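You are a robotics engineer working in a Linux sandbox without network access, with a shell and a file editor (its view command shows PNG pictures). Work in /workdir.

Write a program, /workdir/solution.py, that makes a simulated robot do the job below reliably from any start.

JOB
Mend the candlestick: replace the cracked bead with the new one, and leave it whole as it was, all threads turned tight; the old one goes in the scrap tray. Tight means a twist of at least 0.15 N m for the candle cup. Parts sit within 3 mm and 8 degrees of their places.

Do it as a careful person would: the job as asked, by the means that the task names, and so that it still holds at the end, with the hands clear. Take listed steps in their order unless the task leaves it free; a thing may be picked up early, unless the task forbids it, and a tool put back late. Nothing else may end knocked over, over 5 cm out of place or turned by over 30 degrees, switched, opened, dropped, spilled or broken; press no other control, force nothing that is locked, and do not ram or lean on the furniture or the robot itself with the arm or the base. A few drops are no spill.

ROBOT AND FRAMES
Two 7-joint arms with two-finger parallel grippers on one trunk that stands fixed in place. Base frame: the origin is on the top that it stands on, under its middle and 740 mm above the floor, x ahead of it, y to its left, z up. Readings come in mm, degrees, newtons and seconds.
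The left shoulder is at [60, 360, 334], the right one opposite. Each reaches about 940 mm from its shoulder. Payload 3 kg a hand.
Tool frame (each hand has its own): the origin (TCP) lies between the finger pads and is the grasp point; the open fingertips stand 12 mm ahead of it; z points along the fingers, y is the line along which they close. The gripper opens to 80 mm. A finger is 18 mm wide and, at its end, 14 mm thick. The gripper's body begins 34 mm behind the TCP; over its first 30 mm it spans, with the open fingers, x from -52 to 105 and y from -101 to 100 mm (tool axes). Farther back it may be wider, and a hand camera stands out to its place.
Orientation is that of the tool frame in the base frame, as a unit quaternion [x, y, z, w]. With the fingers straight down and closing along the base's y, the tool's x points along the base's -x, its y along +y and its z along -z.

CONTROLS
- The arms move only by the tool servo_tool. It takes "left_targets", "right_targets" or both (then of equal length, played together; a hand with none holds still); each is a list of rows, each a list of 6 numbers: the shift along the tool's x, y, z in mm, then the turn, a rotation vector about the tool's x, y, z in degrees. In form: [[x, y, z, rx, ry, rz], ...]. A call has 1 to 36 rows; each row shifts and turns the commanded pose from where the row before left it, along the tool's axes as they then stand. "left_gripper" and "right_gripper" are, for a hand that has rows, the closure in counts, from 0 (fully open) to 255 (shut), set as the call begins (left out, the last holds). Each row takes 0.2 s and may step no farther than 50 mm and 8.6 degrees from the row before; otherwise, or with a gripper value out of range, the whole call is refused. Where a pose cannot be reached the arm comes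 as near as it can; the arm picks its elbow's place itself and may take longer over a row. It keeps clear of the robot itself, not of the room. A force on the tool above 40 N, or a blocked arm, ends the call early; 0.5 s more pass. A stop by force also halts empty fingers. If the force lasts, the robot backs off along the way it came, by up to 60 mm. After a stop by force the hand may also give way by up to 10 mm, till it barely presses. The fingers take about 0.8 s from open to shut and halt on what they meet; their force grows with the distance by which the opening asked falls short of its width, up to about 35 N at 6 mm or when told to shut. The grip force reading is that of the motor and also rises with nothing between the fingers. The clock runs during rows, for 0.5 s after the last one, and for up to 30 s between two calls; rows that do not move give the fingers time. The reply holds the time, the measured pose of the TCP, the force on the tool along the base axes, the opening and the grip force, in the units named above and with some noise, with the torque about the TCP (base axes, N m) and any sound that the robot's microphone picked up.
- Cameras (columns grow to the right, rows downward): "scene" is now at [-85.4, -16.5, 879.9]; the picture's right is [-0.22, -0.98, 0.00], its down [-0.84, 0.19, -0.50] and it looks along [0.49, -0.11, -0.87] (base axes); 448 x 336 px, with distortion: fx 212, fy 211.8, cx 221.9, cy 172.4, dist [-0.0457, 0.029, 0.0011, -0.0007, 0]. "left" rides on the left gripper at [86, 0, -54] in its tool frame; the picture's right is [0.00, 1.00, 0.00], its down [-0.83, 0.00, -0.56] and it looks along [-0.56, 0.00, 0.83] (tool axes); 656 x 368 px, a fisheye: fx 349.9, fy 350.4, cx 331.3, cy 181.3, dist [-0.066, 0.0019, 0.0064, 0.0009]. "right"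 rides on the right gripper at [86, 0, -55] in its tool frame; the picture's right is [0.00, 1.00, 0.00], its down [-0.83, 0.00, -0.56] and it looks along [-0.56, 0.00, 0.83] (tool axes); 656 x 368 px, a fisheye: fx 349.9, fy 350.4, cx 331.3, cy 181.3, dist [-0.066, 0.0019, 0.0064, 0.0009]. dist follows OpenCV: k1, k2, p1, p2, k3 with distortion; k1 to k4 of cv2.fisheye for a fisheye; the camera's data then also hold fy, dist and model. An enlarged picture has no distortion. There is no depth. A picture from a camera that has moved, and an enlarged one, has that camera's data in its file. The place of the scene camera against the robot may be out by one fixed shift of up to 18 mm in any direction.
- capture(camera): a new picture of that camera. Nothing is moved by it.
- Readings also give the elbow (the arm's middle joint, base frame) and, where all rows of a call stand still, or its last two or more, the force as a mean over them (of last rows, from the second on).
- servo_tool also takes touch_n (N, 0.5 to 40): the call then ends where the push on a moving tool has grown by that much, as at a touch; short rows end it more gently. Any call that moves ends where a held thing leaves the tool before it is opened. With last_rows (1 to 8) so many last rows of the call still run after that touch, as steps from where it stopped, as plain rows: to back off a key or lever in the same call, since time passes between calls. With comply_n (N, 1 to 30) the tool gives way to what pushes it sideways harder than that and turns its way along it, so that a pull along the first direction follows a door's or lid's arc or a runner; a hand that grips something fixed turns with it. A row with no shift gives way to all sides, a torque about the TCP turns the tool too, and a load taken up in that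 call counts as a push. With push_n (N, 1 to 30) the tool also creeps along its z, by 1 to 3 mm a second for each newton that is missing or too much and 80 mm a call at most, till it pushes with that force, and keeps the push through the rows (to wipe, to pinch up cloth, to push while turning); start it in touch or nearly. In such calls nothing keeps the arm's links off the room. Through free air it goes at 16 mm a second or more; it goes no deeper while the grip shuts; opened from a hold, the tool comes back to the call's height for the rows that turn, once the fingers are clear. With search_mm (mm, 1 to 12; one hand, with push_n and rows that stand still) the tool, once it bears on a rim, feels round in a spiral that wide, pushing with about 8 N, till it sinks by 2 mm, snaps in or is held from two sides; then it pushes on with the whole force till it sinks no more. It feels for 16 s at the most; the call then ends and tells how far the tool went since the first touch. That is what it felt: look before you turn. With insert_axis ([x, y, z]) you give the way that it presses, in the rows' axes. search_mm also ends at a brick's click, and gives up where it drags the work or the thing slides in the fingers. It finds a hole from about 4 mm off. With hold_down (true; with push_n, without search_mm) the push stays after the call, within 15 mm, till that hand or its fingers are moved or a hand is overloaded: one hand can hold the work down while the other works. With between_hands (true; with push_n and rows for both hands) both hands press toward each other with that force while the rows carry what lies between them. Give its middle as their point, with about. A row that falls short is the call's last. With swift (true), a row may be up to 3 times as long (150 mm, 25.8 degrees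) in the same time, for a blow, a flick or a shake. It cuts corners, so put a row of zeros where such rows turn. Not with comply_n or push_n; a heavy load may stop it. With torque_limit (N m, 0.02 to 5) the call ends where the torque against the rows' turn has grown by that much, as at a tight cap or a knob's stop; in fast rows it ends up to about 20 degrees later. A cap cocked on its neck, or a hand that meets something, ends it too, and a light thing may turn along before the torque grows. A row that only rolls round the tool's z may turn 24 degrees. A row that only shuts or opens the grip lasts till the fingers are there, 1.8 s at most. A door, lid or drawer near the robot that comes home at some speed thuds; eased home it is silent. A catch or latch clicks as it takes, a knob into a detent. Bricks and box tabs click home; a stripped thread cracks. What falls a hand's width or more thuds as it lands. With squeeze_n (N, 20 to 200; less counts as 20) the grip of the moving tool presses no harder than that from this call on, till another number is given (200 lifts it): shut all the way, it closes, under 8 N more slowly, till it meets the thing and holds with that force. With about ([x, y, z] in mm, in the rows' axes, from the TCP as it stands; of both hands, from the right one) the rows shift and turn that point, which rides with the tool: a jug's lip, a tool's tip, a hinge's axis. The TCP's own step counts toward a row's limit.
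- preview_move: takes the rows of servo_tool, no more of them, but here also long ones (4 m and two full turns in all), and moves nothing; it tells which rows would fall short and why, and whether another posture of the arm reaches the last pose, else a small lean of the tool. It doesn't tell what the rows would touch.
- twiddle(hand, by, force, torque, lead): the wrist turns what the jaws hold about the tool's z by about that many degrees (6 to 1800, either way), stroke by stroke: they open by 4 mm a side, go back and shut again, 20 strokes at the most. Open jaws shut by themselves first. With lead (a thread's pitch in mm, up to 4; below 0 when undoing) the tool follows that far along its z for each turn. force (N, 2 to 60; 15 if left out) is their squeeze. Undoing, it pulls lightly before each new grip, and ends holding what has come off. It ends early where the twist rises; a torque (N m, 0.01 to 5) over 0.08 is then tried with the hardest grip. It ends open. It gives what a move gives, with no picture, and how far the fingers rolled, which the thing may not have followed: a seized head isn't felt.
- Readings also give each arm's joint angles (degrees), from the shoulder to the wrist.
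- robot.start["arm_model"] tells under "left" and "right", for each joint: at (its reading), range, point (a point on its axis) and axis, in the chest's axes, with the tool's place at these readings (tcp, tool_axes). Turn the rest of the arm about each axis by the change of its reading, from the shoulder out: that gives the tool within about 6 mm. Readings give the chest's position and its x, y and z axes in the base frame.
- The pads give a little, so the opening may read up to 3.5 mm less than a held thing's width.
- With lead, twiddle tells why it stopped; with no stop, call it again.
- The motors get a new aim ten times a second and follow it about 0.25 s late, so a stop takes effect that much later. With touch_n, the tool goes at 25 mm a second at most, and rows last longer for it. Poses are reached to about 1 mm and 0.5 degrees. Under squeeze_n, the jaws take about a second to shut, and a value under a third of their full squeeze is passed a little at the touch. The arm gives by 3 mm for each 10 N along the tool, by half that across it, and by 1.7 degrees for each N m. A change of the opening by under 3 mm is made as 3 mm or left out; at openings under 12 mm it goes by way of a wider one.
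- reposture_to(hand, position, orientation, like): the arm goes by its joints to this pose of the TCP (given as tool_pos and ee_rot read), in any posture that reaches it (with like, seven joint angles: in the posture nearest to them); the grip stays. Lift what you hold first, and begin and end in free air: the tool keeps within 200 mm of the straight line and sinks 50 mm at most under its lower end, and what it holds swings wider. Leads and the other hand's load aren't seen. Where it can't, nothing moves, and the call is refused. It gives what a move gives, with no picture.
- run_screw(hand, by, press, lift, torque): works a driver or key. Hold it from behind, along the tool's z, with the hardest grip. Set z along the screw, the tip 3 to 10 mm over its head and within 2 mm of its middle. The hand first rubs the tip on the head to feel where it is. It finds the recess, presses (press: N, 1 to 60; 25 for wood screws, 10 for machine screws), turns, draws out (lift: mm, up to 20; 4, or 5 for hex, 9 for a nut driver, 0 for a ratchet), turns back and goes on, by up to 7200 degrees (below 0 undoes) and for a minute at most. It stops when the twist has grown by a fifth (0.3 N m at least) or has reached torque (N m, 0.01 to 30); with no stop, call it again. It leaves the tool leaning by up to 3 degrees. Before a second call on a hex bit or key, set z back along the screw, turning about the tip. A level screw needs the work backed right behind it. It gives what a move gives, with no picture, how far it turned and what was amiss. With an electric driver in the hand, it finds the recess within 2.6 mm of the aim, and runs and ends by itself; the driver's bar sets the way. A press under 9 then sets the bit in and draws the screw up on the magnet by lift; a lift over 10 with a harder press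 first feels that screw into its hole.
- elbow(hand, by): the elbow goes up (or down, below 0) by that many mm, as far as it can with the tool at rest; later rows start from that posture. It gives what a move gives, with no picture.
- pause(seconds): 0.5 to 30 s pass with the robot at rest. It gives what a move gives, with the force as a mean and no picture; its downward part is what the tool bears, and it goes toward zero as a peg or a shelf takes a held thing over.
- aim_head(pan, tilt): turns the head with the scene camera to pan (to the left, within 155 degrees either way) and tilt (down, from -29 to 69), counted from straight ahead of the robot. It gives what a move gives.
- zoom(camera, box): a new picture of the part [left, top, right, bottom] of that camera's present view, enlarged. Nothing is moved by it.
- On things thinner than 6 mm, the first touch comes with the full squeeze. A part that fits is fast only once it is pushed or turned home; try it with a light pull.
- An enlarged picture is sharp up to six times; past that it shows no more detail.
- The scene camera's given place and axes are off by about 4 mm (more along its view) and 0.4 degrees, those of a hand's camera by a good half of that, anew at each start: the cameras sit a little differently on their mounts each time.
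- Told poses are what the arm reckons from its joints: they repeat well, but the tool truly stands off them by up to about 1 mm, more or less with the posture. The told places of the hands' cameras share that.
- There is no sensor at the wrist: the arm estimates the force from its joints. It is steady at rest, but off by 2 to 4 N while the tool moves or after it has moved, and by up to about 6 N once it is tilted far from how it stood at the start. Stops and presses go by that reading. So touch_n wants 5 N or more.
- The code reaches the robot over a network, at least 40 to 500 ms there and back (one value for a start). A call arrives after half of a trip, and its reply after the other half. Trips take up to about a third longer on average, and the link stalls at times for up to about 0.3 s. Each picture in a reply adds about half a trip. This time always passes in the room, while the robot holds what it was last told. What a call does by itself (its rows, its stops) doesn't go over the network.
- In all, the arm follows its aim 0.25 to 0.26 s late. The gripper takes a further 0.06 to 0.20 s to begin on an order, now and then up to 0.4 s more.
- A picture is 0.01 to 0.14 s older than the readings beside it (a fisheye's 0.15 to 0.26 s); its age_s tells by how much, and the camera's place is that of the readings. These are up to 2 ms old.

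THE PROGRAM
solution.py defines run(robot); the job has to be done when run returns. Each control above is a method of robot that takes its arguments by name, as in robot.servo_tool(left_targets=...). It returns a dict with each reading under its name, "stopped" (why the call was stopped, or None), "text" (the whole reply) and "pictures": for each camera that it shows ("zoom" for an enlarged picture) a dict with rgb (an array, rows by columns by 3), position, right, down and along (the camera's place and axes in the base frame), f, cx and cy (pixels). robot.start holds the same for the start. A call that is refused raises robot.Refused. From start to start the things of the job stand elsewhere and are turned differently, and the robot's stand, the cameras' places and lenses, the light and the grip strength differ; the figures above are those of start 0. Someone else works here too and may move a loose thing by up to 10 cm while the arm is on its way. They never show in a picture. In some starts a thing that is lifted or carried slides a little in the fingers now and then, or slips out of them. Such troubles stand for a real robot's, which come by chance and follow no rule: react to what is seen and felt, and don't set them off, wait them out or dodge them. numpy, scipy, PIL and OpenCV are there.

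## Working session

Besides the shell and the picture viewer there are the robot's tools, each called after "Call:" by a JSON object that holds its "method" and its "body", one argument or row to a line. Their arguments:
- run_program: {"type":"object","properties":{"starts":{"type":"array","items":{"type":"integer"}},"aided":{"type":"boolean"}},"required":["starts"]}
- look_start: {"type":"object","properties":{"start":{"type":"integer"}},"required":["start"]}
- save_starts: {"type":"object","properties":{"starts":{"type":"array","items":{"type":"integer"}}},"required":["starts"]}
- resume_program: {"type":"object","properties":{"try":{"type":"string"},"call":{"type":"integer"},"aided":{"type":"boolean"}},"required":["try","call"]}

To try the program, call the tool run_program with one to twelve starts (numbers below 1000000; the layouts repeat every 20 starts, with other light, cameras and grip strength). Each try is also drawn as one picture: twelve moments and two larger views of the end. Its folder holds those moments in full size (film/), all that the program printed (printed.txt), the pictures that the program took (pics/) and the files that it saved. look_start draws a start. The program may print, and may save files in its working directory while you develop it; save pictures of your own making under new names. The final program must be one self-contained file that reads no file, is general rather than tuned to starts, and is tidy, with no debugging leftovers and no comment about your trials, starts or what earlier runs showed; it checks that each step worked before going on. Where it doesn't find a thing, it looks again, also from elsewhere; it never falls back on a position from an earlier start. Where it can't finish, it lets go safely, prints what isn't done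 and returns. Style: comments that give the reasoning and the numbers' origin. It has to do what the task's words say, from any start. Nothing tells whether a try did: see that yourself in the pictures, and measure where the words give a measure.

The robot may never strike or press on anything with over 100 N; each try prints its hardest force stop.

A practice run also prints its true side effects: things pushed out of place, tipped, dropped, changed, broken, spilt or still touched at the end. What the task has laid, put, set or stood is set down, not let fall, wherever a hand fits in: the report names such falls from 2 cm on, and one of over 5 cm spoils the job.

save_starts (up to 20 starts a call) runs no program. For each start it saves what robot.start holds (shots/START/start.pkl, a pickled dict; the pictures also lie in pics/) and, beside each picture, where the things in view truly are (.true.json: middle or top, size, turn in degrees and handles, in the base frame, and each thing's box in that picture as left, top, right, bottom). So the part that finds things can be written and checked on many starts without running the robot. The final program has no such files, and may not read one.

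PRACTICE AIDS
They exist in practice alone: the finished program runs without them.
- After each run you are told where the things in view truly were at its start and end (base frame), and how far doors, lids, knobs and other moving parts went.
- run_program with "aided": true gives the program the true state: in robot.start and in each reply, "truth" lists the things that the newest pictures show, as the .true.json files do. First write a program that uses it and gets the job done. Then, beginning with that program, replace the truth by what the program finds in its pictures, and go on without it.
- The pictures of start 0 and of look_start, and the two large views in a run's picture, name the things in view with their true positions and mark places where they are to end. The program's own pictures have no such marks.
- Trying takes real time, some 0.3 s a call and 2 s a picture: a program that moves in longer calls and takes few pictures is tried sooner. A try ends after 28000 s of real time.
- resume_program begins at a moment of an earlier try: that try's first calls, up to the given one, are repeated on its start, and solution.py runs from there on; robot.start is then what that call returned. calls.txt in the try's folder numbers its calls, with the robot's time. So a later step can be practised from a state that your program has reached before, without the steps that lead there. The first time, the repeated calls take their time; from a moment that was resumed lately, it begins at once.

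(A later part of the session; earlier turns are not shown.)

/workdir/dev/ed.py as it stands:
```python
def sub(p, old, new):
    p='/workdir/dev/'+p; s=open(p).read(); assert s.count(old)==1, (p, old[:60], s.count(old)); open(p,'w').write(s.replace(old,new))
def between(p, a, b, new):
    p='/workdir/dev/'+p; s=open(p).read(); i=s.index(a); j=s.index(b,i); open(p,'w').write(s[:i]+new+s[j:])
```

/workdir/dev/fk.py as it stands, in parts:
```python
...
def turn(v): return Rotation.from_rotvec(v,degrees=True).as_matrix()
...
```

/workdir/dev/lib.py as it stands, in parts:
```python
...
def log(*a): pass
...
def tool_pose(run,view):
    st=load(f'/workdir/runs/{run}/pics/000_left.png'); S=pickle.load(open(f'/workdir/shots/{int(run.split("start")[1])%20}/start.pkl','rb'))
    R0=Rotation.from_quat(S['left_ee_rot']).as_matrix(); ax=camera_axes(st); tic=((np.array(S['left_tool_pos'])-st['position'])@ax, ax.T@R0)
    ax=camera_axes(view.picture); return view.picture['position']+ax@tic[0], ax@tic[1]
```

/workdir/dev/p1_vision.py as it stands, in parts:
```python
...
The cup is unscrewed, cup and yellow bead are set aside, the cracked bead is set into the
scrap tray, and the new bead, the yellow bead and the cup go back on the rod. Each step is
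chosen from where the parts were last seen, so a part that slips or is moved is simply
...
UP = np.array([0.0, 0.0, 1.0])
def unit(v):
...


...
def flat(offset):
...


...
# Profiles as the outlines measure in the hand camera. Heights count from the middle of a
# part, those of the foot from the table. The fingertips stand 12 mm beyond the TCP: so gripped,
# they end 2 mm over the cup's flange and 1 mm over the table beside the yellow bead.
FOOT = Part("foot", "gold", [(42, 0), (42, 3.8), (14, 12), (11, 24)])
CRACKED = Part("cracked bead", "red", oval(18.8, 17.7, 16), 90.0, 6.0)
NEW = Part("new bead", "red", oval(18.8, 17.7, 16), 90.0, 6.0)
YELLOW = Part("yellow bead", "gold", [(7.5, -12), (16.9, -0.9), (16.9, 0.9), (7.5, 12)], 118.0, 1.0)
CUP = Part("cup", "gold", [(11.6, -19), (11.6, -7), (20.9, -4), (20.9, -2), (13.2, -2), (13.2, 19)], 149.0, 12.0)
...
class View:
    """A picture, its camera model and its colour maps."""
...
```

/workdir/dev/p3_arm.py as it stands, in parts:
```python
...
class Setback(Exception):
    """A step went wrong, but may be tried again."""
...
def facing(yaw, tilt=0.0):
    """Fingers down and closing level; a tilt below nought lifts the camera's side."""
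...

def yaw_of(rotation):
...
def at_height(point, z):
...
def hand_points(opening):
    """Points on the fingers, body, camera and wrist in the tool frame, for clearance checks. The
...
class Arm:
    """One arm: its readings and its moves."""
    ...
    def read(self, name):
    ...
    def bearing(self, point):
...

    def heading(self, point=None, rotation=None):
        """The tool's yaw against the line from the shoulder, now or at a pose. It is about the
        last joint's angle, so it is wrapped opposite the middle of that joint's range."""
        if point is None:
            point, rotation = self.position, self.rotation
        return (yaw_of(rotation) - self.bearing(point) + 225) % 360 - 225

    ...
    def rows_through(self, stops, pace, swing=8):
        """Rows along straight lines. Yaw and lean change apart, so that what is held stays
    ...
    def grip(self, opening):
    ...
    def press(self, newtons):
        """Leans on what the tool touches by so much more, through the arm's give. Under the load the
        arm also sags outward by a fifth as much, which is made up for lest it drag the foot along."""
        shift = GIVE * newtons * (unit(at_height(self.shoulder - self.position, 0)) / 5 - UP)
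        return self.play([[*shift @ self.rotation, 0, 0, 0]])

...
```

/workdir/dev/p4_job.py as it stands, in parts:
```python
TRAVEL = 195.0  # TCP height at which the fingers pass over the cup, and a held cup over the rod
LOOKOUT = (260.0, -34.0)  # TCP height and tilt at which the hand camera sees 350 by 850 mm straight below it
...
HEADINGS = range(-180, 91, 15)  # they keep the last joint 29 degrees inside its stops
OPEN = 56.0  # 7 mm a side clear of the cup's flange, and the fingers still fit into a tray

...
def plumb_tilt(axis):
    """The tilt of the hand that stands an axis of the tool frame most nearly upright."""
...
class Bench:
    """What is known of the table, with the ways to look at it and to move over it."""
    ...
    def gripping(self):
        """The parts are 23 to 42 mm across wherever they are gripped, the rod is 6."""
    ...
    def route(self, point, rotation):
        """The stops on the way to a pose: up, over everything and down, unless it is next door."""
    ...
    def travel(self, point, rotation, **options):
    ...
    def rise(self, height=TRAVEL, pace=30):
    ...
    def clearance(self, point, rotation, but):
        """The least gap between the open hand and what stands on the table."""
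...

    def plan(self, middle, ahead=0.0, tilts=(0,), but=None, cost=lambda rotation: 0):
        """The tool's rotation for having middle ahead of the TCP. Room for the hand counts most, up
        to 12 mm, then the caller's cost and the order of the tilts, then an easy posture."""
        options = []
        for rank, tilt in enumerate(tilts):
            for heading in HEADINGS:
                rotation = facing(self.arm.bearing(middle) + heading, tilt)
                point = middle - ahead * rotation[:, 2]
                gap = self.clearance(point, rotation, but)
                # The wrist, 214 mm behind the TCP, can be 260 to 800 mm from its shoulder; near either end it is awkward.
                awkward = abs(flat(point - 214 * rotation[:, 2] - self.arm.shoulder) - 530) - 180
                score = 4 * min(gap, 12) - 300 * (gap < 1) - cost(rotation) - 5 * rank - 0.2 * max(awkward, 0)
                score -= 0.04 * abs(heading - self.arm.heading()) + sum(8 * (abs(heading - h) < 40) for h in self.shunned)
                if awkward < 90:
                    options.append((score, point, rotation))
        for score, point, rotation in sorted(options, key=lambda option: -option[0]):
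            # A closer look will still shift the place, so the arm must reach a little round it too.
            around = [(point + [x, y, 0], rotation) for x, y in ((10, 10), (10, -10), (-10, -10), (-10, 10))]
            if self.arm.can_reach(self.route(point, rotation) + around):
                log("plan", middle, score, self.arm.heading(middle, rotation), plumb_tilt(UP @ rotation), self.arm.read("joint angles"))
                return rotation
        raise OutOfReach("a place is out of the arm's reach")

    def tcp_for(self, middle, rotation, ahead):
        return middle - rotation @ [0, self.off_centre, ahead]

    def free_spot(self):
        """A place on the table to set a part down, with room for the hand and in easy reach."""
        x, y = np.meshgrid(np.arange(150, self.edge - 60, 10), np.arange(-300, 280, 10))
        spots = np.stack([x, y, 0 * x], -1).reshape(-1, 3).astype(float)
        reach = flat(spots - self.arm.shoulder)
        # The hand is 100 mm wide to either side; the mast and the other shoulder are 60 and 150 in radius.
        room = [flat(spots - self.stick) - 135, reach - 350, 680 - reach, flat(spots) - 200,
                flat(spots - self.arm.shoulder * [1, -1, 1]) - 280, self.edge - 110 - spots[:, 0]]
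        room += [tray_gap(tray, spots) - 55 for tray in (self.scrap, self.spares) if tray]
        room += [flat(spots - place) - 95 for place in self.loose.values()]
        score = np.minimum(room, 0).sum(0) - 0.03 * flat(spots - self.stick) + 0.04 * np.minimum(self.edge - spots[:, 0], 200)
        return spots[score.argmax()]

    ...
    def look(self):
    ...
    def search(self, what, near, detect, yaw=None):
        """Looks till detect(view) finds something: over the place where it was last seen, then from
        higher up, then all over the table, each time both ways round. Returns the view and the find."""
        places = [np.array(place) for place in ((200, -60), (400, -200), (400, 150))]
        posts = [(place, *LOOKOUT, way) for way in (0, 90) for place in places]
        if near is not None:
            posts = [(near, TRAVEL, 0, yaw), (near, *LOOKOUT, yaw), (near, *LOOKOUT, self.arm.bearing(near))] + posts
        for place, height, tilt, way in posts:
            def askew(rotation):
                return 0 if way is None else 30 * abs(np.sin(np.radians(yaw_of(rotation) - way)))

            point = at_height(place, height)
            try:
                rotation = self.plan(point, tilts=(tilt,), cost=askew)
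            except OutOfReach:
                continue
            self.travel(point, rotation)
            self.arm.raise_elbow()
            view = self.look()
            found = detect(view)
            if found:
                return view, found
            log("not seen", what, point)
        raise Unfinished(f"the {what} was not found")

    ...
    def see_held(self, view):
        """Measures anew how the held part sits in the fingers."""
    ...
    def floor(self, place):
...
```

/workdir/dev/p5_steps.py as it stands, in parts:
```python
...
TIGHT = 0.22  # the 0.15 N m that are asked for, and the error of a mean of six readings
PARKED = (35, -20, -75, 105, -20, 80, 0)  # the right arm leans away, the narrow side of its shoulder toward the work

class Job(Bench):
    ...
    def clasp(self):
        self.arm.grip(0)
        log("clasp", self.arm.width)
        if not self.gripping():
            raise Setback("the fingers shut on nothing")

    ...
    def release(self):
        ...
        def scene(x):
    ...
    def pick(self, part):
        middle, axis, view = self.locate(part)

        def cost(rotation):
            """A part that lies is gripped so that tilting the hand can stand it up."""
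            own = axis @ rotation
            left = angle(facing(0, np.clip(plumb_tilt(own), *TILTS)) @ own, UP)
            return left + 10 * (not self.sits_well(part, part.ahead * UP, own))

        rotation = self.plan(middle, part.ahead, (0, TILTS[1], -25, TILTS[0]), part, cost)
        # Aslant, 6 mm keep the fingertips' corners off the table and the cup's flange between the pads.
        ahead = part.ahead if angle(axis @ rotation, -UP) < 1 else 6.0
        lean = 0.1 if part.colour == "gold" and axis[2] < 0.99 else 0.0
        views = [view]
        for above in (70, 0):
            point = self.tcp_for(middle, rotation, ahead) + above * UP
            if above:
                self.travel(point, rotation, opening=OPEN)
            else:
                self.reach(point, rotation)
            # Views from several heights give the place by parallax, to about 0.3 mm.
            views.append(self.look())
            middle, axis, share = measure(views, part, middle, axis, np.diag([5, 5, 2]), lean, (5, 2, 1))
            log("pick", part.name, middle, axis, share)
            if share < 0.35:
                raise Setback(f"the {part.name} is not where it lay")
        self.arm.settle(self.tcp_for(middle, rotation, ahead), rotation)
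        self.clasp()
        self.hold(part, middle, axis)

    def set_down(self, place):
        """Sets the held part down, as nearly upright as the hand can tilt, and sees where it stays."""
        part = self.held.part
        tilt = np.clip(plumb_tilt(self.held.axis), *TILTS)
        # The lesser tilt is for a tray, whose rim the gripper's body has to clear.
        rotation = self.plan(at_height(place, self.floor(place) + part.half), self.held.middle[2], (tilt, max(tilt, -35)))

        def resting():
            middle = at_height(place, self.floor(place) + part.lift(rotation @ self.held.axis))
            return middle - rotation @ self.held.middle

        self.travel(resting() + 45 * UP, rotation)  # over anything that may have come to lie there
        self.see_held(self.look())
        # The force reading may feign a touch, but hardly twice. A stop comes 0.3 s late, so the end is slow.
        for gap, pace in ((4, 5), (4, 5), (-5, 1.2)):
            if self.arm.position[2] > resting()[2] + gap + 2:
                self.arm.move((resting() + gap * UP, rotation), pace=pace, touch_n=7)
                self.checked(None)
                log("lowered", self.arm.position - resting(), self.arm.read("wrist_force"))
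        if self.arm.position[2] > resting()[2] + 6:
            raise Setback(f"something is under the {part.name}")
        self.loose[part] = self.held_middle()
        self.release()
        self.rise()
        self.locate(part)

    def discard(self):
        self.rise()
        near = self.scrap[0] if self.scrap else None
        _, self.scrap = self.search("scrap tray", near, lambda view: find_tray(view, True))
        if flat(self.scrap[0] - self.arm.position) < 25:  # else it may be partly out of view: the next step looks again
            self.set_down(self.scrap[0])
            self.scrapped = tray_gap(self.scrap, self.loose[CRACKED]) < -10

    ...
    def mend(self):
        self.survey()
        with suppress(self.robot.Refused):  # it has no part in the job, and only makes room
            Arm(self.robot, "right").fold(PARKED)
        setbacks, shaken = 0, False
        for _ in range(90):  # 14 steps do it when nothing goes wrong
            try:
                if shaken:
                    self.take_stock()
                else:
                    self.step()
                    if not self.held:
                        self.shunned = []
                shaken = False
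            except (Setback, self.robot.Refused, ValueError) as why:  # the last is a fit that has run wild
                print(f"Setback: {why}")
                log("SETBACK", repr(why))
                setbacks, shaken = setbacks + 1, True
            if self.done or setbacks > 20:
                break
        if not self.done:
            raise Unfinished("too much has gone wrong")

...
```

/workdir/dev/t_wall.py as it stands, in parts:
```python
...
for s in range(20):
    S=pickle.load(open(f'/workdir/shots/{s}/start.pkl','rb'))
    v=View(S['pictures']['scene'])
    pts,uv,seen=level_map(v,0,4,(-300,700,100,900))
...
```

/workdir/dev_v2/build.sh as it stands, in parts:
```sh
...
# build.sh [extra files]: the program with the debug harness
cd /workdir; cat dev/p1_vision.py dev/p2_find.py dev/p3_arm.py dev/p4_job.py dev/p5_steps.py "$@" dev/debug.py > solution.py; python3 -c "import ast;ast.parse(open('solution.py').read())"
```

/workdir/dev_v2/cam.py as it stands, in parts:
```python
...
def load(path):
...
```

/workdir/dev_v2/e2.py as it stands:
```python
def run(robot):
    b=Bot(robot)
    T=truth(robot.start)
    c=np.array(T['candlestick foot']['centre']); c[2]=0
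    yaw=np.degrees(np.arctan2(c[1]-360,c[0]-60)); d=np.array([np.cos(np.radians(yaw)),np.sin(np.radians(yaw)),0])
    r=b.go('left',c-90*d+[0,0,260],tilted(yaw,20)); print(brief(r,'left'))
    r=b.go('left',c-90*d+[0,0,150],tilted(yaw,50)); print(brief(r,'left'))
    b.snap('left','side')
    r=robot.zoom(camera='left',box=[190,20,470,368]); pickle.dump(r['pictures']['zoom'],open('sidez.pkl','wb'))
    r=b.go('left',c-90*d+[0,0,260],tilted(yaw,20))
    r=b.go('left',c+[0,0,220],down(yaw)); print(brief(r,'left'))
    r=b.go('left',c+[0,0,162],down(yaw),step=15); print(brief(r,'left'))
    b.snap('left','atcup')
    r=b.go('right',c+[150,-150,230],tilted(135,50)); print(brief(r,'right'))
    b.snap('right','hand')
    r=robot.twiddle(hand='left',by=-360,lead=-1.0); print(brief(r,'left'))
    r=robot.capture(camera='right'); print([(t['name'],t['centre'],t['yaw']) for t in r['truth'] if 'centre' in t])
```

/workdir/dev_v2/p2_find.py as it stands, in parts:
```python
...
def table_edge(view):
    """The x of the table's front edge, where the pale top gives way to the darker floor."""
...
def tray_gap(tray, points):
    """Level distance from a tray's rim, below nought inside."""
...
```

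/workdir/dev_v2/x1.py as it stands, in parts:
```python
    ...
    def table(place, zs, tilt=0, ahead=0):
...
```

```bash
cd /workdir; cp -r dev dev_v3
cat > dev/e1.py <<'EOF'
exec(open('/workdir/dev/ed.py').read())
sub('p1_vision.py','''# part, those of the foot from the table. The fingertips stand 12 mm beyond the TCP: so gripped,
# they end 2 mm over the cup's flange and 1 mm over the table beside the yellow bead.''','''# part, those of the foot from the table. The fingertips stand 12 mm beyond the TCP: so gripped,
# they end 2 mm over the cup's flange and 3 mm over the table beside the yellow bead.''')
sub('p1_vision.py','118.0, 1.0)','118.0, 3.0)')
sub('p3_arm.py','''    def heading(self, point=None, rotation=None):''','''    def outward(self, point):
        return unit(at_height(point - self.shoulder, 0))

    def lean(self, point, rotation):
        """About how far a pose pushes the elbow back past the shoulder. The upper arm is 327 mm long,
        the forearm 393; the wrist is 207 behind the TCP and 88 off the tool's axis, toward the elbow."""
        elbow = (self.shoulder + 327 * UP - point) @ rotation
        return 393 - np.hypot(elbow[2] + 207, flat(elbow) - 88)

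    def heading(self, point=None, rotation=None):''')
sub('p3_arm.py','''(unit(at_height(self.shoulder - self.position, 0)) / 5 - UP)''','''(-self.outward(self.position) / 5 - UP)''')
sub('p4_job.py','''OPEN = 56.0''','''LEAN = 25.0  # the wall on the left may be 170 mm from the shoulder, and the elbow is 120 mm thick that way
OPEN = 56.0''')
between('p4_job.py','    def plan(self','        for score, point, rotation in sorted','''    def plan(self, middle, ahead=0.0, tilts=(0,), but=None, cost=lambda rotation: 0):
        """The tool's rotation for having middle ahead of the TCP. Room for the elbow and the hand counts
        most, up to 12 mm, then the caller's cost and the order of the tilts, then an easy posture."""
        options = []
        for rank, tilt in enumerate(tilts):
            for heading in HEADINGS:
                rotation = facing(self.arm.bearing(middle) + heading, tilt)
                point = middle - ahead * rotation[:, 2]
                gap = self.clearance(point, rotation, but)
                lean = self.arm.lean(at_height(point, max(point[2], TRAVEL)), rotation)
                score = 4 * min(gap, 12) - 300 * (gap < 1) - 0.5 * max(lean, 0) - 200 * (lean > LEAN) - cost(rotation) - 5 * rank
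                # The wrist, 214 mm behind the TCP, can be 260 to 800 mm from its shoulder; near either end it is awkward.
                awkward = abs(flat(point - 214 * rotation[:, 2] - self.arm.shoulder) - 530) - 180
                score -= 0.2 * max(awkward, 0) + 0.04 * abs(heading - self.arm.heading())
                score -= sum(8 * (abs(heading - h) < 40) for h in self.shunned)
                if awkward < 90 and lean < 2 * LEAN:
                    options.append((score, point, rotation))
''')
sub('p4_job.py','''        return middle - rotation @ [0, self.off_centre, ahead]
''','''        """Where to grip a part. Fingertips that shut while they bear on the table would jam."""
        point = middle - rotation @ [0, self.off_centre, ahead]
        return at_height(point, max(point[2], self.floor(middle) + 2.5 - min(hand_points(OPEN) @ rotation[2])))
''')
sub('p4_job.py','reach - 350, 680 - reach','reach - 385, 680 - reach')
between('p4_job.py','''        if near is not None:
            posts = [(near, TRAVEL''','''            try:
                rotation = self.plan(point, tilts=(tilt,)''','''        if near is not None:
            posts = [(near, *LOOKOUT, yaw), (near, *LOOKOUT, self.arm.bearing(near))] + posts
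            if near is self.stick or self.arm.lean(at_height(near, TRAVEL), facing(0)) < LEAN:
                posts.insert(0, (near, TRAVEL, 0, yaw))
        for place, height, tilt, way in posts:
            def askew(rotation):
                return 0 if way is None else 30 * abs(np.sin(np.radians(yaw_of(rotation) - way)))

            # Near the shoulder the lookout stays 330 mm away from it, to keep the elbow off the wall.
            point = at_height(place, height) + self.arm.outward(place) * max(330 - flat(place - self.arm.shoulder), 0)
''')
sub('p5_steps.py','''        self.arm.grip(0)
        log("clasp", self.arm.width)
        if not self.gripping():
            raise Setback("the fingers shut on nothing")''','''        stopped = self.arm.grip(0)
        log("clasp", self.arm.width)
        if stopped or not self.gripping():
            raise Setback(stopped or "the fingers shut on nothing")''')
sub('p5_steps.py','''            if share < 0.35:
                raise Setback(f"the {part.name} is not where it lay")''','''            if share < 0.2:  # close up and in a tray's shade, most of a bead's rim looks grey
                raise Setback(f"the {part.name} is not where it lay")''')
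sub('p5_steps.py','''        # The lesser tilt is for a tray, whose rim the gripper's body has to clear.
        rotation = self.plan(at_height(place, self.floor(place) + part.half), self.held.middle[2], (tilt, max(tilt, -35)))''','''        # The lesser tilts are for a tray, whose rim the gripper's body has to clear.
        tilts = sorted({tilt, max(tilt, -40), max(tilt, -35)})
        rotation = self.plan(at_height(place, self.floor(place) + part.half), self.held.middle[2], tilts)''')
sub('p5_steps.py','''        self.see_held(self.look())
        # The force reading may''','''        slack = 18  # a part that can't be made out in the fingers is set down by touch alone
        with suppress(Setback):
            self.see_held(self.look())
            slack = 6
        # The force reading may''')
sub('p5_steps.py','resting()[2] + 6:','resting()[2] + slack:')
between('p5_steps.py','''        if flat(self.scrap[0] - self.arm.position) < 25''','''            self.scrapped = tray_gap(self.scrap, self.loose[CRACKED])''','''        if near is not None and flat(self.scrap[0] - near) < 25:  # else it may be partly out of view: the next step looks again
            self.set_down(self.scrap[0])
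''')
sub('p5_steps.py','''            self.release()
            self.rise(TRAVEL + 100)''','''            self.release()
            self.travel(CLEAR, self.plan(CLEAR))''')
sub('p5_steps.py','''PARKED = ''','''CLEAR = np.array([420.0, 0.0, 300.0])  # where the hand ends, 120 mm over the tallest thing
PARKED = ''')
sub('p5_steps.py','''                setbacks, shaken = setbacks + 1, True''','''                shaken = True
                setbacks += 7 if "blocked" in str(why) else 1  # an arm that meets the room doesn't keep trying''')
EOF
python3 dev/e1.py && sh dev/build.sh && python3 - <<'EOF'
exec(open('/workdir/dev/lib.py').read())
class R: start=pickle.load(open('/workdir/shots/6/start.pkl','rb'))
b=Bench(R); a=b.arm
for r in (215,260,300,345,384):
    p=a.shoulder*[1,1,0]+r*np.array([.8,-.6,0])
    print(r,[(t,h,round(a.lean(at_height(p,z),facing(a.bearing(p)+h,t)))) for z,t,h in ((195,0,0),(195,-35,0),(195,-40,0),(195,-44,0),(195,-35,45),(195,15,-180),(260,-34,0),(260,-34,45),(260,-34,90))])
EOF
```

```text
215 [(0, 0, 104), (-35, 0, 34), (-40, 0, 17), (-44, 0, 2), (-35, 45, 49), (15, -180, 88), (-34, 0, 78), (-34, 45, 96), (-34, 90, 137)]
260 [(0, 0, 82), (-35, 0, 0), (-40, 0, -18), (-44, 0, -33), (-35, 45, 18), (15, -180, 59), (-34, 0, 41), (-34, 45, 61), (-34, 90, 108)]
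300 [(0, 0, 58), (-35, 0, -32), (-40, 0, -50), (-44, 0, -66), (-35, 45, -12), (15, -180, 31), (-34, 0, 6), (-34, 45, 28), (-34, 90, 80)]
345 [(0, 0, 28), (-35, 0, -70), (-40, 0, -88), (-44, 0, -104), (-35, 45, -47), (15, -180, -4), (-34, 0, -35), (-34, 45, -11), (-34, 90, 46)]
384 [(0, 0, 0), (-35, 0, -103), (-40, 0, -122), (-44, 0, -137), (-35, 45, -79), (15, -180, -35), (-34, 0, -70), (-34, 45, -45), (-34, 90, 15)]
```

```bash
cd /workdir; cat > dev/t_c.py <<'EOF'
exec(open('/workdir/dev/lib.py').read())
np.set_printoptions(precision=0,suppress=True,linewidth=200)
EDGE=[528,528,592,584,536,552,588,524,528,532,588,536,512,536,536,512,576,528,528,556]
for s in range(20):
    class R:
        start=pickle.load(open(f'/workdir/shots/{s}/start.pkl','rb'))
        @staticmethod
        def preview_move(**k): return {'text':''}
    T={t['name']:t for t in json.load(open(glob.glob(f'/workdir/shots/{s}/pics/*scene.true.json')[0]))['things']}
    b=Bench(R); a=b.arm
    b.stick=at_height(T['candlestick foot']['centre'],0); b.edge=table_edge(View(R.start['pictures']['scene']))
    b.scrap=(at_height(T['scrap']['top'],0),T['scrap']['yaw']); b.spares=(at_height(T['spares tray']['centre'],0),T['spares tray']['yaw'])
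    b.loose[NEW]=np.array(T['new bead']['centre'])
    s1=b.free_spot(); b.loose[CUP]=s1+19*UP; s2=b.free_spot(); b.loose[YELLOW]=s2+12*UP
    def put(p,r): a.reading['left_tool_pos']=p; a.reading['left_ee_rot']=Rotation.from_matrix(r).as_quat()
    def go(p,r):
        q,Rr=a.position,a.rotation; worst=-999
        for row in a.rows_through(b.route(p,r),20):
            q=q+Rr@row[:3]; Rr=Rr@turn(row[3:]); worst=max(worst,a.lean(q,Rr))
        put(p,r); return round(worst)
    out=[]
    for h in (-180,-90,0,90):
        put(at_height(b.stick,TRAVEL),facing(a.bearing(b.stick)+h))
        near=b.scrap[0]
        if a.lean(at_height(near,TRAVEL),facing(0))<LEAN: p,t=at_height(near,TRAVEL),0
        else: p,t=at_height(near,260)+a.outward(near)*max(330-flat(near-a.shoulder),0),-34
        r=b.plan(p,tilts=(t,)); w=go(p,r)
        r=b.plan(at_height(near,20),4,(-44,-40,-35)); w2=go(at_height(near,24),r); hd=(round(a.heading()),round(plumb_tilt(UP@r)))
        w3=go(at_height(b.stick,TRAVEL),facing(a.bearing(b.stick)+60))
        out.append((w,w2,w3,hd))
    print(s,EDGE[s],'r tray',round(flat(near-a.shoulder)),'stick',b.stick[:2],s1[:2],s2[:2],out)
EOF
python3 dev/t_c.py
```

```text
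Traceback (most recent call last):
  File "/workdir/dev/t_c.py", line 12, in <module>
    b.scrap=(at_height(T['scrap']['top'],0),T['scrap']['yaw']); b.spares=(at_height(T['spares tray']['centre'],0),T['spares tray']['yaw'])
                                                                                    ~^^^^^^^^^^^^^^^
KeyError: 'spares tray'
```

```bash
cd /workdir; python3 - <<'EOF'
s=open('dev/t_c.py').read()
s=s.replace("""T={t['name']:t for t in json.load(open(glob.glob(f'/workdir/shots/{s}/pics/*scene.true.json')[0]))['things']}""","""T={t['name']:t for f in glob.glob(f'/workdir/shots/{s}/pics/*.true.json') for t in json.load(open(f))['things']}
    if not all(k in T for k in ('candlestick foot','scrap','new bead')): print(s,'hidden',list(T)); continue
    T.setdefault('spares tray',T['new bead'])""")
open('dev/t_c.py','w').write(s)
EOF
python3 dev/t_c.py
```

```text
0 528 r tray 429 stick [407. -84.] [ 280. -130.] [310.  10.] [(-35, -16, -17, (-135, -35)), (-35, -36, -59, (-90, -35)), (-35, -48, -120, (30, -35)), (-35, -36, -59, (90, -35))]
1 528 r tray 329 stick [257. -63.] [ 360. -150.] [370.  20.] [(18, -21, -46, (-15, -35)), (-6, -21, -46, (-15, -35)), (-21, -30, -44, (0, -35)), (-4, -20, -36, (30, -35))]
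2 592 r tray 246 stick [222. -39.] [320.  60.] [350. -90.] [(33, 11, 12, (0, -35)), (6, 11, 12, (0, -35)), (-13, 11, 12, (0, -35)), (8, 11, 12, (0, -35))]
3 584 r tray 246 stick [231. -49.] [360. -90.] [350.  20.] [(44, 13, 26, (15, -35)), (18, 13, 26, (15, -35)), (1, 13, 26, (15, -35)), (23, 13, 26, (15, -35))]
4 536 r tray 245 stick [282. -28.] [ 270. -170.] [ 170. -100.] [(23, 14, 14, (15, -35)), (-4, 14, 14, (15, -35)), (-21, 14, 14, (15, -35)), (-2, 14, 14, (15, -35))]
5 552 r tray 372 stick [224. -85.] [ 320. -180.] [320.  10.] [(9, 21, -16, (-90, -35)), (9, 8, -16, (-90, -35)), (9, -5, -50, (15, -35)), (9, 8, -16, (90, -35))]
6 588 r tray 218 stick [209. -52.] [300.  50.] [ 320. -130.] [(34, 15, 18, (0, -40)), (8, 15, 18, (0, -40)), (-10, 15, 18, (0, -40)), (11, 15, 18, (0, -40))]
7 524 r tray 301 stick [285. -96.] [370.  10.] [ 400. -170.] [(6, -17, -32, (0, -35)), (-10, -17, -32, (0, -35)), (-21, -23, -32, (0, -35)), (-10, -12, -23, (30, -35))]
8 528 r tray 359 stick [ 243. -130.] [280.   0.] [360. -60.] [(18, 26, -71, (-30, -35)), (18, 17, -71, (-30, -35)), (18, 5, -68, (0, -35)), (18, 17, -51, (45, -35))]
9 532 r tray 337 stick [334. -56.] [ 280. -180.] [ 210. -110.] [(12, -14, -57, (15, -35)), (-3, -14, -57, (15, -35)), (-27, -35, -57, (15, -35)), (-3, -13, -41, (45, -35))]
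10 588 r tray 327 stick [193.  -4.] [ 290. -100.] [320.  50.] [(55, -20, 4, (-30, -35)), (31, -20, 4, (-30, -35)), (13, -28, 5, (-15, -35)), (32, -20, 8, (30, -35))]
11 536 r tray 301 stick [ 384. -109.] [320.  10.] [250. -90.] [(-7, -15, -30, (-15, -35)), (-10, -15, -30, (-15, -35)), (-21, -23, -33, (0, -35)), (-10, -12, -24, (30, -35))]
12 512 r tray 335 stick [ 225. -190.] [290. -70.] [ 360. -190.] [(4, -13, -58, (15, -35)), (-2, -13, -58, (15, -35)), (-26, -34, -58, (15, -35)), (-2, -12, -39, (45, -35))]
13 536 r tray 326 stick [ 354. -145.] [230. -90.] [340. -10.] [(-7, -20, -43, (-30, -35)), (-10, -20, -43, (-30, -35)), (-21, -30, -53, (0, -35)), (-10, -20, -43, (30, -35))]
14 536 r tray 303 stick [369. -46.] [ 250. -110.] [250.  20.] [(4, -15, -32, (-15, -35)), (-10, -15, -32, (-15, -35)), (-21, -23, -35, (0, -35)), (-10, -13, -25, (30, -35))]
15 512 r tray 412 stick [316. -81.] [200. -10.] [ 320. -220.] [(-22, -5, -14, (-120, -35)), (-22, -23, -47, (-90, -35)), (-22, -37, -88, (15, -35)), (-22, -23, -47, (90, -35))]
16 576 r tray 257 stick [ 174. -131.] [210.   0.] [300. -80.] [(20, 11, 14, (30, -35)), (-2, 11, 14, (30, -35)), (-17, 11, 14, (30, -35)), (3, 11, 14, (30, -35))]
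17 528 r tray 313 stick [ 222. -221.] [ 330. -140.] [180. -90.] [(-1, -17, -31, (30, -35)), (-10, -17, -31, (30, -35)), (-21, -25, -31, (30, -35)), (-7, -15, -31, (30, -35))]
18 528 r tray 379 stick [289. -95.] [340.  30.] [ 390. -190.] [(3, 16, -4, (-105, -35)), (3, 3, -68, (30, -35)), (3, -8, -68, (30, -35)), (3, 2, -53, (60, -35))]
19 556 r tray 349 stick [ 254. -100.] [320.  20.] [ 350. -200.] [(18, -26, -56, (-30, -35)), (-6, -26, -56, (-30, -35)), (-31, -47, -51, (0, -35)), (-1, -23, -36, (45, -35))]
```

Call:
{"method": "run_program", "body": {
  "starts": [20,21,22,23,33,34,35,16,38,19,37,24],
  "aided": true
}}

```text
start 20: the program ran to its end; ended at 502 s after 384 calls; force stops 0; side effects: none; picture: runs/017_start20/film.png
truly, at the start (base frame, mm): candlestick foot middle [407.0, -84.0, 70.0], turned 126.0 degrees; large teal bead middle [407.0, -84.0, 41.0], turned 126.0 degrees; large cream bead middle [407.0, -84.0, 66.0], turned 126.0 degrees; new bead middle [300.0, -305.0, 20.0], turned 119.0 degrees; large yellow bead middle [407.0, -84.0, 118.0], turned 126.0 degrees; candle cup middle [407.0, -84.0, 149.0], turned 126.0 degrees; cracked bead middle [407.0, -84.0, 90.0], turned 126.0 degrees; scrap top [413.0, 116.0, 4.0], turned 129.0 degrees; spares tray middle [300.0, -305.0, 11.0], turned 119.0 degrees; scrap tray middle [413.0, 116.0, 11.0], turned 129.0 degrees
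truly, at the end (base frame, mm): candlestick foot middle [409.0, -86.0, 70.0], turned 123.0 degrees; large teal bead middle [409.0, -86.0, 41.0], turned 123.0 degrees; large cream bead middle [409.0, -86.0, 66.0], turned 122.0 degrees; new bead middle [409.0, -86.0, 90.0], turned 117.0 degrees; large yellow bead middle [409.0, -86.0, 118.0], turned 41.0 degrees; candle cup middle [409.0, -86.0, 149.0], turned 12.0 degrees; cracked bead middle [425.0, 118.0, 20.0], turned 142.0 degrees; scrap top [413.0, 116.0, 4.0], turned 129.0 degrees; scrap tray middle [413.0, 116.0, 11.0], turned 129.0 degrees; spares tray middle [300.0, -305.0, 11.0], turned 119.0 degrees
Setback: the yellow bead is not where it lay
The candlestick is mended.
cpu 8.2

start 21: the program ran to its end; ended at 444 s after 383 calls; force stops 0; side effects: none; picture: runs/017_start21/film.png
truly, at the start (base frame, mm): candlestick foot middle [257.0, -63.0, 70.0], turned 81.0 degrees; large teal bead middle [257.0, -63.0, 41.0], turned 81.0 degrees; large cream bead middle [257.0, -63.0, 66.0], turned 81.0 degrees; new bead middle [301.0, -309.0, 20.0], turned 109.0 degrees; large yellow bead middle [257.0, -63.0, 118.0], turned 81.0 degrees; candle cup middle [257.0, -63.0, 149.0], turned 81.0 degrees; cracked bead middle [257.0, -63.0, 90.0], turned 81.0 degrees; scrap top [290.0, 125.0, 4.0], turned 65.0 degrees; scrap tray middle [290.0, 125.0, 11.0], turned 65.0 degrees; spares tray middle [301.0, -309.0, 11.0], turned 109.0 degrees
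truly, at the end (base frame, mm): candlestick foot middle [253.0, -68.0, 70.0], turned 67.0 degrees; large teal bead middle [253.0, -69.0, 41.0], turned 67.0 degrees; large cream bead middle [253.0, -69.0, 66.0], turned 66.0 degrees; new bead middle [253.0, -69.0, 90.0], turned 98.0 degrees; large yellow bead middle [254.0, -69.0, 118.0], turned 74.0 degrees; candle cup middle [253.0, -68.0, 149.0], turned -57.0 degrees; cracked bead middle [288.0, 122.0, 20.0], turned 47.0 degrees; scrap top [290.0, 125.0, 4.0], turned 65.0 degrees; scrap tray middle [290.0, 125.0, 11.0], turned 65.0 degrees; spares tray middle [301.0, -309.0, 11.0], turned 109.0 degrees
The candlestick is mended.
cpu 7.6

start 22: the program ran to its end; ended at 574 s after 377 calls; force stops 0; side effects: none; picture: runs/017_start22/film.png
truly, at the start (base frame, mm): candlestick foot middle [222.0, -39.0, 70.0], turned 61.0 degrees; large teal bead middle [222.0, -39.0, 41.0], turned 61.0 degrees; large cream bead middle [222.0, -39.0, 66.0], turned 61.0 degrees; new bead middle [341.0, -234.0, 20.0], turned 58.0 degrees; candle cup middle [222.0, -39.0, 149.0], turned 61.0 degrees; cracked bead middle [222.0, -39.0, 90.0], turned 61.0 degrees; scrap top [239.0, 191.0, 4.0], turned 66.0 degrees; spares tray middle [341.0, -234.0, 11.0], turned 58.0 degrees; scrap tray middle [239.0, 191.0, 11.0], turned 66.0 degrees
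truly, at the end (base frame, mm): candlestick foot middle [219.0, -40.0, 70.0], turned 59.0 degrees; large teal bead middle [219.0, -40.0, 41.0], turned 59.0 degrees; large cream bead middle [219.0, -40.0, 66.0], turned 59.0 degrees; new bead middle [220.0, -40.0, 90.0], turned 56.0 degrees; large yellow bead middle [219.0, -40.0, 118.0], turned 44.0 degrees; candle cup middle [219.0, -40.0, 149.0], turned 65.0 degrees; cracked bead middle [241.0, 187.0, 20.0], turned 10.0 degrees; scrap top [239.0, 191.0, 4.0], turned 66.0 degrees; spares tray middle [341.0, -234.0, 11.0], turned 58.0 degrees; scrap tray middle [239.0, 191.0, 11.0], turned 66.0 degrees
The candlestick is mended.
cpu 7.7

start 23: the program ran to its end; ended at 479 s after 378 calls; force stops 1, the hardest at 40 N; side effects: none; picture: runs/017_start23/film.png
truly, at the start (base frame, mm): candlestick foot middle [231.0, -49.0, 70.0], turned 119.0 degrees; large teal bead middle [231.0, -49.0, 41.0], turned 119.0 degrees; large cream bead middle [231.0, -49.0, 66.0], turned 119.0 degrees; new bead middle [323.0, -297.0, 20.0], turned 97.0 degrees; candle cup middle [231.0, -49.0, 149.0], turned 119.0 degrees; cracked bead middle [231.0, -49.0, 90.0], turned 119.0 degrees; scrap top [289.0, 270.0, 4.0], turned 124.0 degrees; spares tray middle [323.0, -297.0, 11.0], turned 97.0 degrees; scrap tray middle [289.0, 270.0, 11.0], turned 124.0 degrees
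truly, at the end (base frame, mm): candlestick foot middle [229.0, -44.0, 70.0], turned 117.0 degrees; large teal bead middle [229.0, -44.0, 41.0], turned 116.0 degrees; large cream bead middle [229.0, -44.0, 66.0], turned 116.0 degrees; new bead middle [230.0, -44.0, 90.0], turned 102.0 degrees; large yellow bead middle [230.0, -44.0, 118.0], turned 115.0 degrees; candle cup middle [229.0, -44.0, 149.0], turned 152.0 degrees; cracked bead middle [294.0, 273.0, 20.0], turned 136.0 degrees; scrap top [289.0, 270.0, 4.0], turned 124.0 degrees; scrap tray middle [289.0, 270.0, 11.0], turned 124.0 degrees; spares tray middle [323.0, -297.0, 11.0], turned 97.0 degrees
The candlestick is mended.
cpu 7.5

start 33: the program ran to its end; ended at 493 s after 403 calls; force stops 0; side effects: none; picture: runs/017_start33/film.png
truly, at the start (base frame, mm): candlestick foot middle [354.0, -145.0, 70.0], turned 76.0 degrees; large teal bead middle [354.0, -145.0, 41.0], turned 76.0 degrees; large cream bead middle [354.0, -145.0, 66.0], turned 76.0 degrees; new bead middle [351.0, -331.0, 20.0], turned 118.0 degrees; large yellow bead middle [354.0, -145.0, 118.0], turned 76.0 degrees; candle cup middle [354.0, -145.0, 149.0], turned 76.0 degrees; cracked bead middle [354.0, -145.0, 90.0], turned 76.0 degrees; scrap top [339.0, 192.0, 4.0], turned 72.0 degrees; spares tray middle [351.0, -331.0, 11.0], turned 118.0 degrees; scrap tray middle [339.0, 192.0, 11.0], turned 72.0 degrees
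truly, at the end (base frame, mm): candlestick foot middle [355.0, -144.0, 70.0], turned 74.0 degrees; large teal bead middle [355.0, -144.0, 41.0], turned 74.0 degrees; large cream bead middle [355.0, -144.0, 66.0], turned 74.0 degrees; new bead middle [356.0, -143.0, 90.0], turned 123.0 degrees; large yellow bead middle [356.0, -144.0, 118.0], turned 62.0 degrees; candle cup middle [355.0, -144.0, 149.0], turned -20.0 degrees; cracked bead middle [342.0, 191.0, 20.0], turned 45.0 degrees; scrap top [339.0, 192.0, 4.0], turned 72.0 degrees; scrap tray middle [339.0, 192.0, 11.0], turned 72.0 degrees; spares tray middle [351.0, -331.0, 11.0], turned 118.0 degrees
The candlestick is mended.
cpu 7.7

start 34: the program ran to its end; ended at 426 s after 377 calls; force stops 0; side effects: none; picture: runs/017_start34/film.png
truly, at the start (base frame, mm): candlestick foot middle [369.0, -46.0, 70.0], turned 78.0 degrees; large teal bead middle [369.0, -46.0, 41.0], turned 78.0 degrees; large cream bead middle [369.0, -46.0, 66.0], turned 78.0 degrees; new bead middle [350.0, -303.0, 20.0], turned 114.0 degrees; large yellow bead middle [369.0, -46.0, 118.0], turned 78.0 degrees; candle cup middle [369.0, -46.0, 149.0], turned 78.0 degrees; cracked bead middle [369.0, -46.0, 90.0], turned 78.0 degrees; scrap top [293.0, 166.0, 4.0], turned 71.0 degrees; spares tray middle [350.0, -303.0, 11.0], turned 114.0 degrees; scrap tray middle [293.0, 166.0, 11.0], turned 71.0 degrees
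truly, at the end (base frame, mm): candlestick foot middle [374.0, -46.0, 70.0], turned 78.0 degrees; large teal bead middle [374.0, -46.0, 41.0], turned 77.0 degrees; large cream bead middle [374.0, -46.0, 66.0], turned 77.0 degrees; new bead middle [373.0, -46.0, 90.0], turned 118.0 degrees; large yellow bead middle [373.0, -46.0, 118.0], turned 57.0 degrees; candle cup middle [374.0, -46.0, 149.0], turned 29.0 degrees; cracked bead middle [299.0, 163.0, 20.0], turned 32.0 degrees; scrap top [293.0, 166.0, 4.0], turned 71.0 degrees; scrap tray middle [293.0, 166.0, 11.0], turned 71.0 degrees; spares tray middle [350.0, -303.0, 11.0], turned 114.0 degrees
The candlestick is mended.
cpu 7.8

start 35: the program ran to its end; ended at 638 s after 424 calls; force stops 0; side effects: none; picture: runs/017_start35/film.png
truly, at the start (base frame, mm): candlestick foot middle [316.0, -81.0, 70.0], turned 149.0 degrees; large teal bead middle [316.0, -81.0, 41.0], turned 149.0 degrees; large cream bead middle [316.0, -81.0, 66.0], turned 149.0 degrees; new bead middle [333.0, -360.0, 20.0], turned 112.0 degrees; large yellow bead middle [316.0, -81.0, 118.0], turned 149.0 degrees; candle cup middle [316.0, -81.0, 149.0], turned 149.0 degrees; cracked bead middle [316.0, -81.0, 90.0], turned 149.0 degrees; scrap top [395.0, 120.0, 4.0], turned 108.0 degrees; scrap tray middle [395.0, 120.0, 11.0], turned 108.0 degrees; spares tray middle [333.0, -360.0, 11.0], turned 112.0 degrees
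truly, at the end (base frame, mm): candlestick foot middle [323.0, -89.0, 70.0], turned 141.0 degrees; large teal bead middle [323.0, -89.0, 41.0], turned 141.0 degrees; large cream bead middle [323.0, -89.0, 66.0], turned 140.0 degrees; new bead middle [323.0, -90.0, 90.0], turned 109.0 degrees; large yellow bead middle [323.0, -90.0, 118.0], turned 111.0 degrees; candle cup middle [323.0, -89.0, 149.0], turned 17.0 degrees; cracked bead middle [406.0, 118.0, 20.0], turned 175.0 degrees; scrap top [395.0, 120.0, 4.0], turned 108.0 degrees; scrap tray middle [395.0, 120.0, 11.0], turned 108.0 degrees
Setback: operands could not be broadcast together with shapes (2,) (3,) 
Setback: operands could not be broadcast together with shapes (2,) (3,) 
The candlestick is mended.
cpu 9.0

start 16: the program ran to its end; ended at 476 s after 424 calls; force stops 0; side effects: none; picture: runs/017_start16/film.png
truly, at the start (base frame, mm): candlestick foot middle [174.0, -131.0, 70.0], turned 139.0 degrees; large teal bead middle [174.0, -131.0, 41.0], turned 139.0 degrees; large cream bead middle [174.0, -131.0, 66.0], turned 139.0 degrees; new bead middle [329.0, -274.0, 20.0], turned 103.0 degrees; large yellow bead middle [174.0, -131.0, 118.0], turned 139.0 degrees; candle cup middle [174.0, -131.0, 149.0], turned 139.0 degrees; cracked bead middle [174.0, -131.0, 90.0], turned 139.0 degrees; scrap top [266.0, 207.0, 4.0], turned 120.0 degrees; spares tray middle [329.0, -274.0, 11.0], turned 103.0 degrees
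truly, at the end (base frame, mm): candlestick foot middle [172.0, -131.0, 70.0], turned -7.0 degrees; large teal bead middle [171.0, -132.0, 41.0], turned -13.0 degrees; large cream bead middle [171.0, -132.0, 66.0], turned -13.0 degrees; new bead middle [171.0, -131.0, 90.0], turned 89.0 degrees; large yellow bead middle [172.0, -131.0, 118.0], turned 2.0 degrees; candle cup middle [172.0, -131.0, 149.0], turned 41.0 degrees; cracked bead middle [271.0, 206.0, 20.0], turned -1.0 degrees; scrap top [266.0, 207.0, 4.0], turned 120.0 degrees; scrap tray middle [266.0, 207.0, 11.0], turned 120.0 degrees; spares tray middle [329.0, -274.0, 11.0], turned 103.0 degrees
Setback: the cup slipped from the fingers
The candlestick is mended.
cpu 7.9

start 38: the program ran to its end; ended at 445 s after 407 calls; force stops 0; side effects: none; picture: runs/017_start38/film.png
truly, at the start (base frame, mm): candlestick foot middle [289.0, -95.0, 70.0], turned 45.0 degrees; large teal bead middle [289.0, -95.0, 41.0], turned 45.0 degrees; large cream bead middle [289.0, -95.0, 66.0], turned 45.0 degrees; new bead middle [325.0, -324.0, 20.0], turned 116.0 degrees; large yellow bead middle [289.0, -95.0, 118.0], turned 45.0 degrees; candle cup middle [289.0, -95.0, 149.0], turned 45.0 degrees; cracked bead middle [289.0, -95.0, 90.0], turned 45.0 degrees; scrap top [374.0, 147.0, 4.0], turned 84.0 degrees; spares tray middle [325.0, -324.0, 11.0], turned 116.0 degrees; scrap tray middle [374.0, 147.0, 11.0], turned 84.0 degrees
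truly, at the end (base frame, mm): candlestick foot middle [291.0, -96.0, 70.0], turned 40.0 degrees; large teal bead middle [291.0, -96.0, 41.0], turned 40.0 degrees; large cream bead middle [291.0, -96.0, 66.0], turned 40.0 degrees; new bead middle [291.0, -95.0, 90.0], turned 114.0 degrees; large yellow bead middle [290.0, -96.0, 118.0], turned -1.0 degrees; candle cup middle [291.0, -96.0, 149.0], turned 7.0 degrees; cracked bead middle [386.0, 155.0, 20.0], turned 51.0 degrees; scrap top [374.0, 146.0, 4.0], turned 84.0 degrees; scrap tray middle [374.0, 146.0, 11.0], turned 84.0 degrees; spares tray middle [325.0, -324.0, 11.0], turned 116.0 degrees
Setback: the yellow bead is not where it lay
The candlestick is mended.
cpu 8.4

start 19: the program ran to its end; ended at 490 s after 413 calls; force stops 0; side effects: none; picture: runs/017_start19/film.png
truly, at the start (base frame, mm): candlestick foot middle [254.0, -100.0, 70.0], turned 37.0 degrees; large teal bead middle [254.0, -100.0, 41.0], turned 37.0 degrees; large cream bead middle [254.0, -100.0, 66.0], turned 37.0 degrees; new bead middle [278.0, -341.0, 20.0], turned 100.0 degrees; candle cup middle [254.0, -100.0, 149.0], turned 37.0 degrees; cracked bead middle [254.0, -100.0, 90.0], turned 37.0 degrees; scrap top [363.0, 187.0, 4.0], turned 73.0 degrees; scrap tray middle [363.0, 187.0, 11.0], turned 73.0 degrees; spares tray middle [278.0, -341.0, 11.0], turned 100.0 degrees
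truly, at the end (base frame, mm): candlestick foot middle [255.0, -101.0, 70.0], turned 35.0 degrees; large teal bead middle [255.0, -101.0, 41.0], turned 35.0 degrees; large cream bead middle [255.0, -101.0, 66.0], turned 34.0 degrees; new bead middle [255.0, -102.0, 90.0], turned 102.0 degrees; large yellow bead middle [255.0, -102.0, 118.0], turned 34.0 degrees; candle cup middle [255.0, -101.0, 149.0], turned -45.0 degrees; cracked bead middle [373.0, 189.0, 20.0], turned 39.0 degrees; scrap top [363.0, 187.0, 4.0], turned 73.0 degrees; scrap tray middle [363.0, 187.0, 11.0], turned 73.0 degrees
The candlestick is mended.
cpu 7.9

start 37: the program ran to its end; ended at 475 s after 429 calls; force stops 0; side effects: none; picture: runs/017_start37/film.png
truly, at the start (base frame, mm): candlestick foot middle [222.0, -221.0, 70.0], turned 136.0 degrees; large teal bead middle [222.0, -221.0, 41.0], turned 136.0 degrees; large cream bead middle [222.0, -221.0, 66.0], turned 136.0 degrees; new bead middle [391.0, -300.0, 20.0], turned 112.0 degrees; large yellow bead middle [222.0, -221.0, 118.0], turned 136.0 degrees; candle cup middle [222.0, -221.0, 149.0], turned 136.0 degrees; cracked bead middle [222.0, -221.0, 90.0], turned 136.0 degrees; scrap top [326.0, 195.0, 4.0], turned 119.0 degrees; spares tray middle [391.0, -300.0, 11.0], turned 112.0 degrees; scrap tray middle [326.0, 195.0, 11.0], turned 119.0 degrees
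truly, at the end (base frame, mm): candlestick foot middle [224.0, -219.0, 70.0], turned 135.0 degrees; large teal bead middle [224.0, -219.0, 41.0], turned 134.0 degrees; large cream bead middle [224.0, -219.0, 66.0], turned 134.0 degrees; new bead middle [223.0, -218.0, 90.0], turned 95.0 degrees; large yellow bead middle [223.0, -218.0, 118.0], turned 140.0 degrees; candle cup middle [224.0, -219.0, 149.0], turned 31.0 degrees; cracked bead middle [329.0, 196.0, 20.0], turned 112.0 degrees; scrap top [326.0, 195.0, 4.0], turned 119.0 degrees; scrap tray middle [326.0, 195.0, 11.0], turned 119.0 degrees; spares tray middle [391.0, -300.0, 11.0], turned 112.0 degrees
The candlestick is mended.
cpu 7.7

start 24: the program ran to its end; ended at 466 s after 385 calls; force stops 0; side effects: none; picture: runs/017_start24/film.png
truly, at the start (base frame, mm): candlestick foot middle [282.0, -28.0, 70.0], turned 87.0 degrees; large teal bead middle [282.0, -28.0, 41.0], turned 87.0 degrees; large cream bead middle [282.0, -28.0, 66.0], turned 87.0 degrees; new bead middle [256.0, -348.0, 20.0], turned 68.0 degrees; large yellow bead middle [282.0, -28.0, 118.0], turned 87.0 degrees; candle cup middle [282.0, -28.0, 149.0], turned 87.0 degrees; cracked bead middle [282.0, -28.0, 90.0], turned 87.0 degrees; scrap top [225.0, 179.0, 4.0], turned 91.0 degrees; scrap tray middle [225.0, 179.0, 11.0], turned 91.0 degrees; spares tray middle [256.0, -348.0, 11.0], turned 68.0 degrees
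truly, at the end (base frame, mm): candlestick foot middle [290.0, -22.0, 70.0], turned 79.0 degrees; large teal bead middle [290.0, -23.0, 41.0], turned 79.0 degrees; large cream bead middle [291.0, -23.0, 66.0], turned 78.0 degrees; new bead middle [291.0, -22.0, 90.0], turned 74.0 degrees; large yellow bead middle [291.0, -23.0, 118.0], turned 99.0 degrees; candle cup middle [290.0, -22.0, 149.0], turned 135.0 degrees; cracked bead middle [228.0, 177.0, 20.0], turned 33.0 degrees; scrap top [225.0, 179.0, 4.0], turned 91.0 degrees; scrap tray middle [225.0, 179.0, 11.0], turned 91.0 degrees
The candlestick is mended.
cpu 8.1
```

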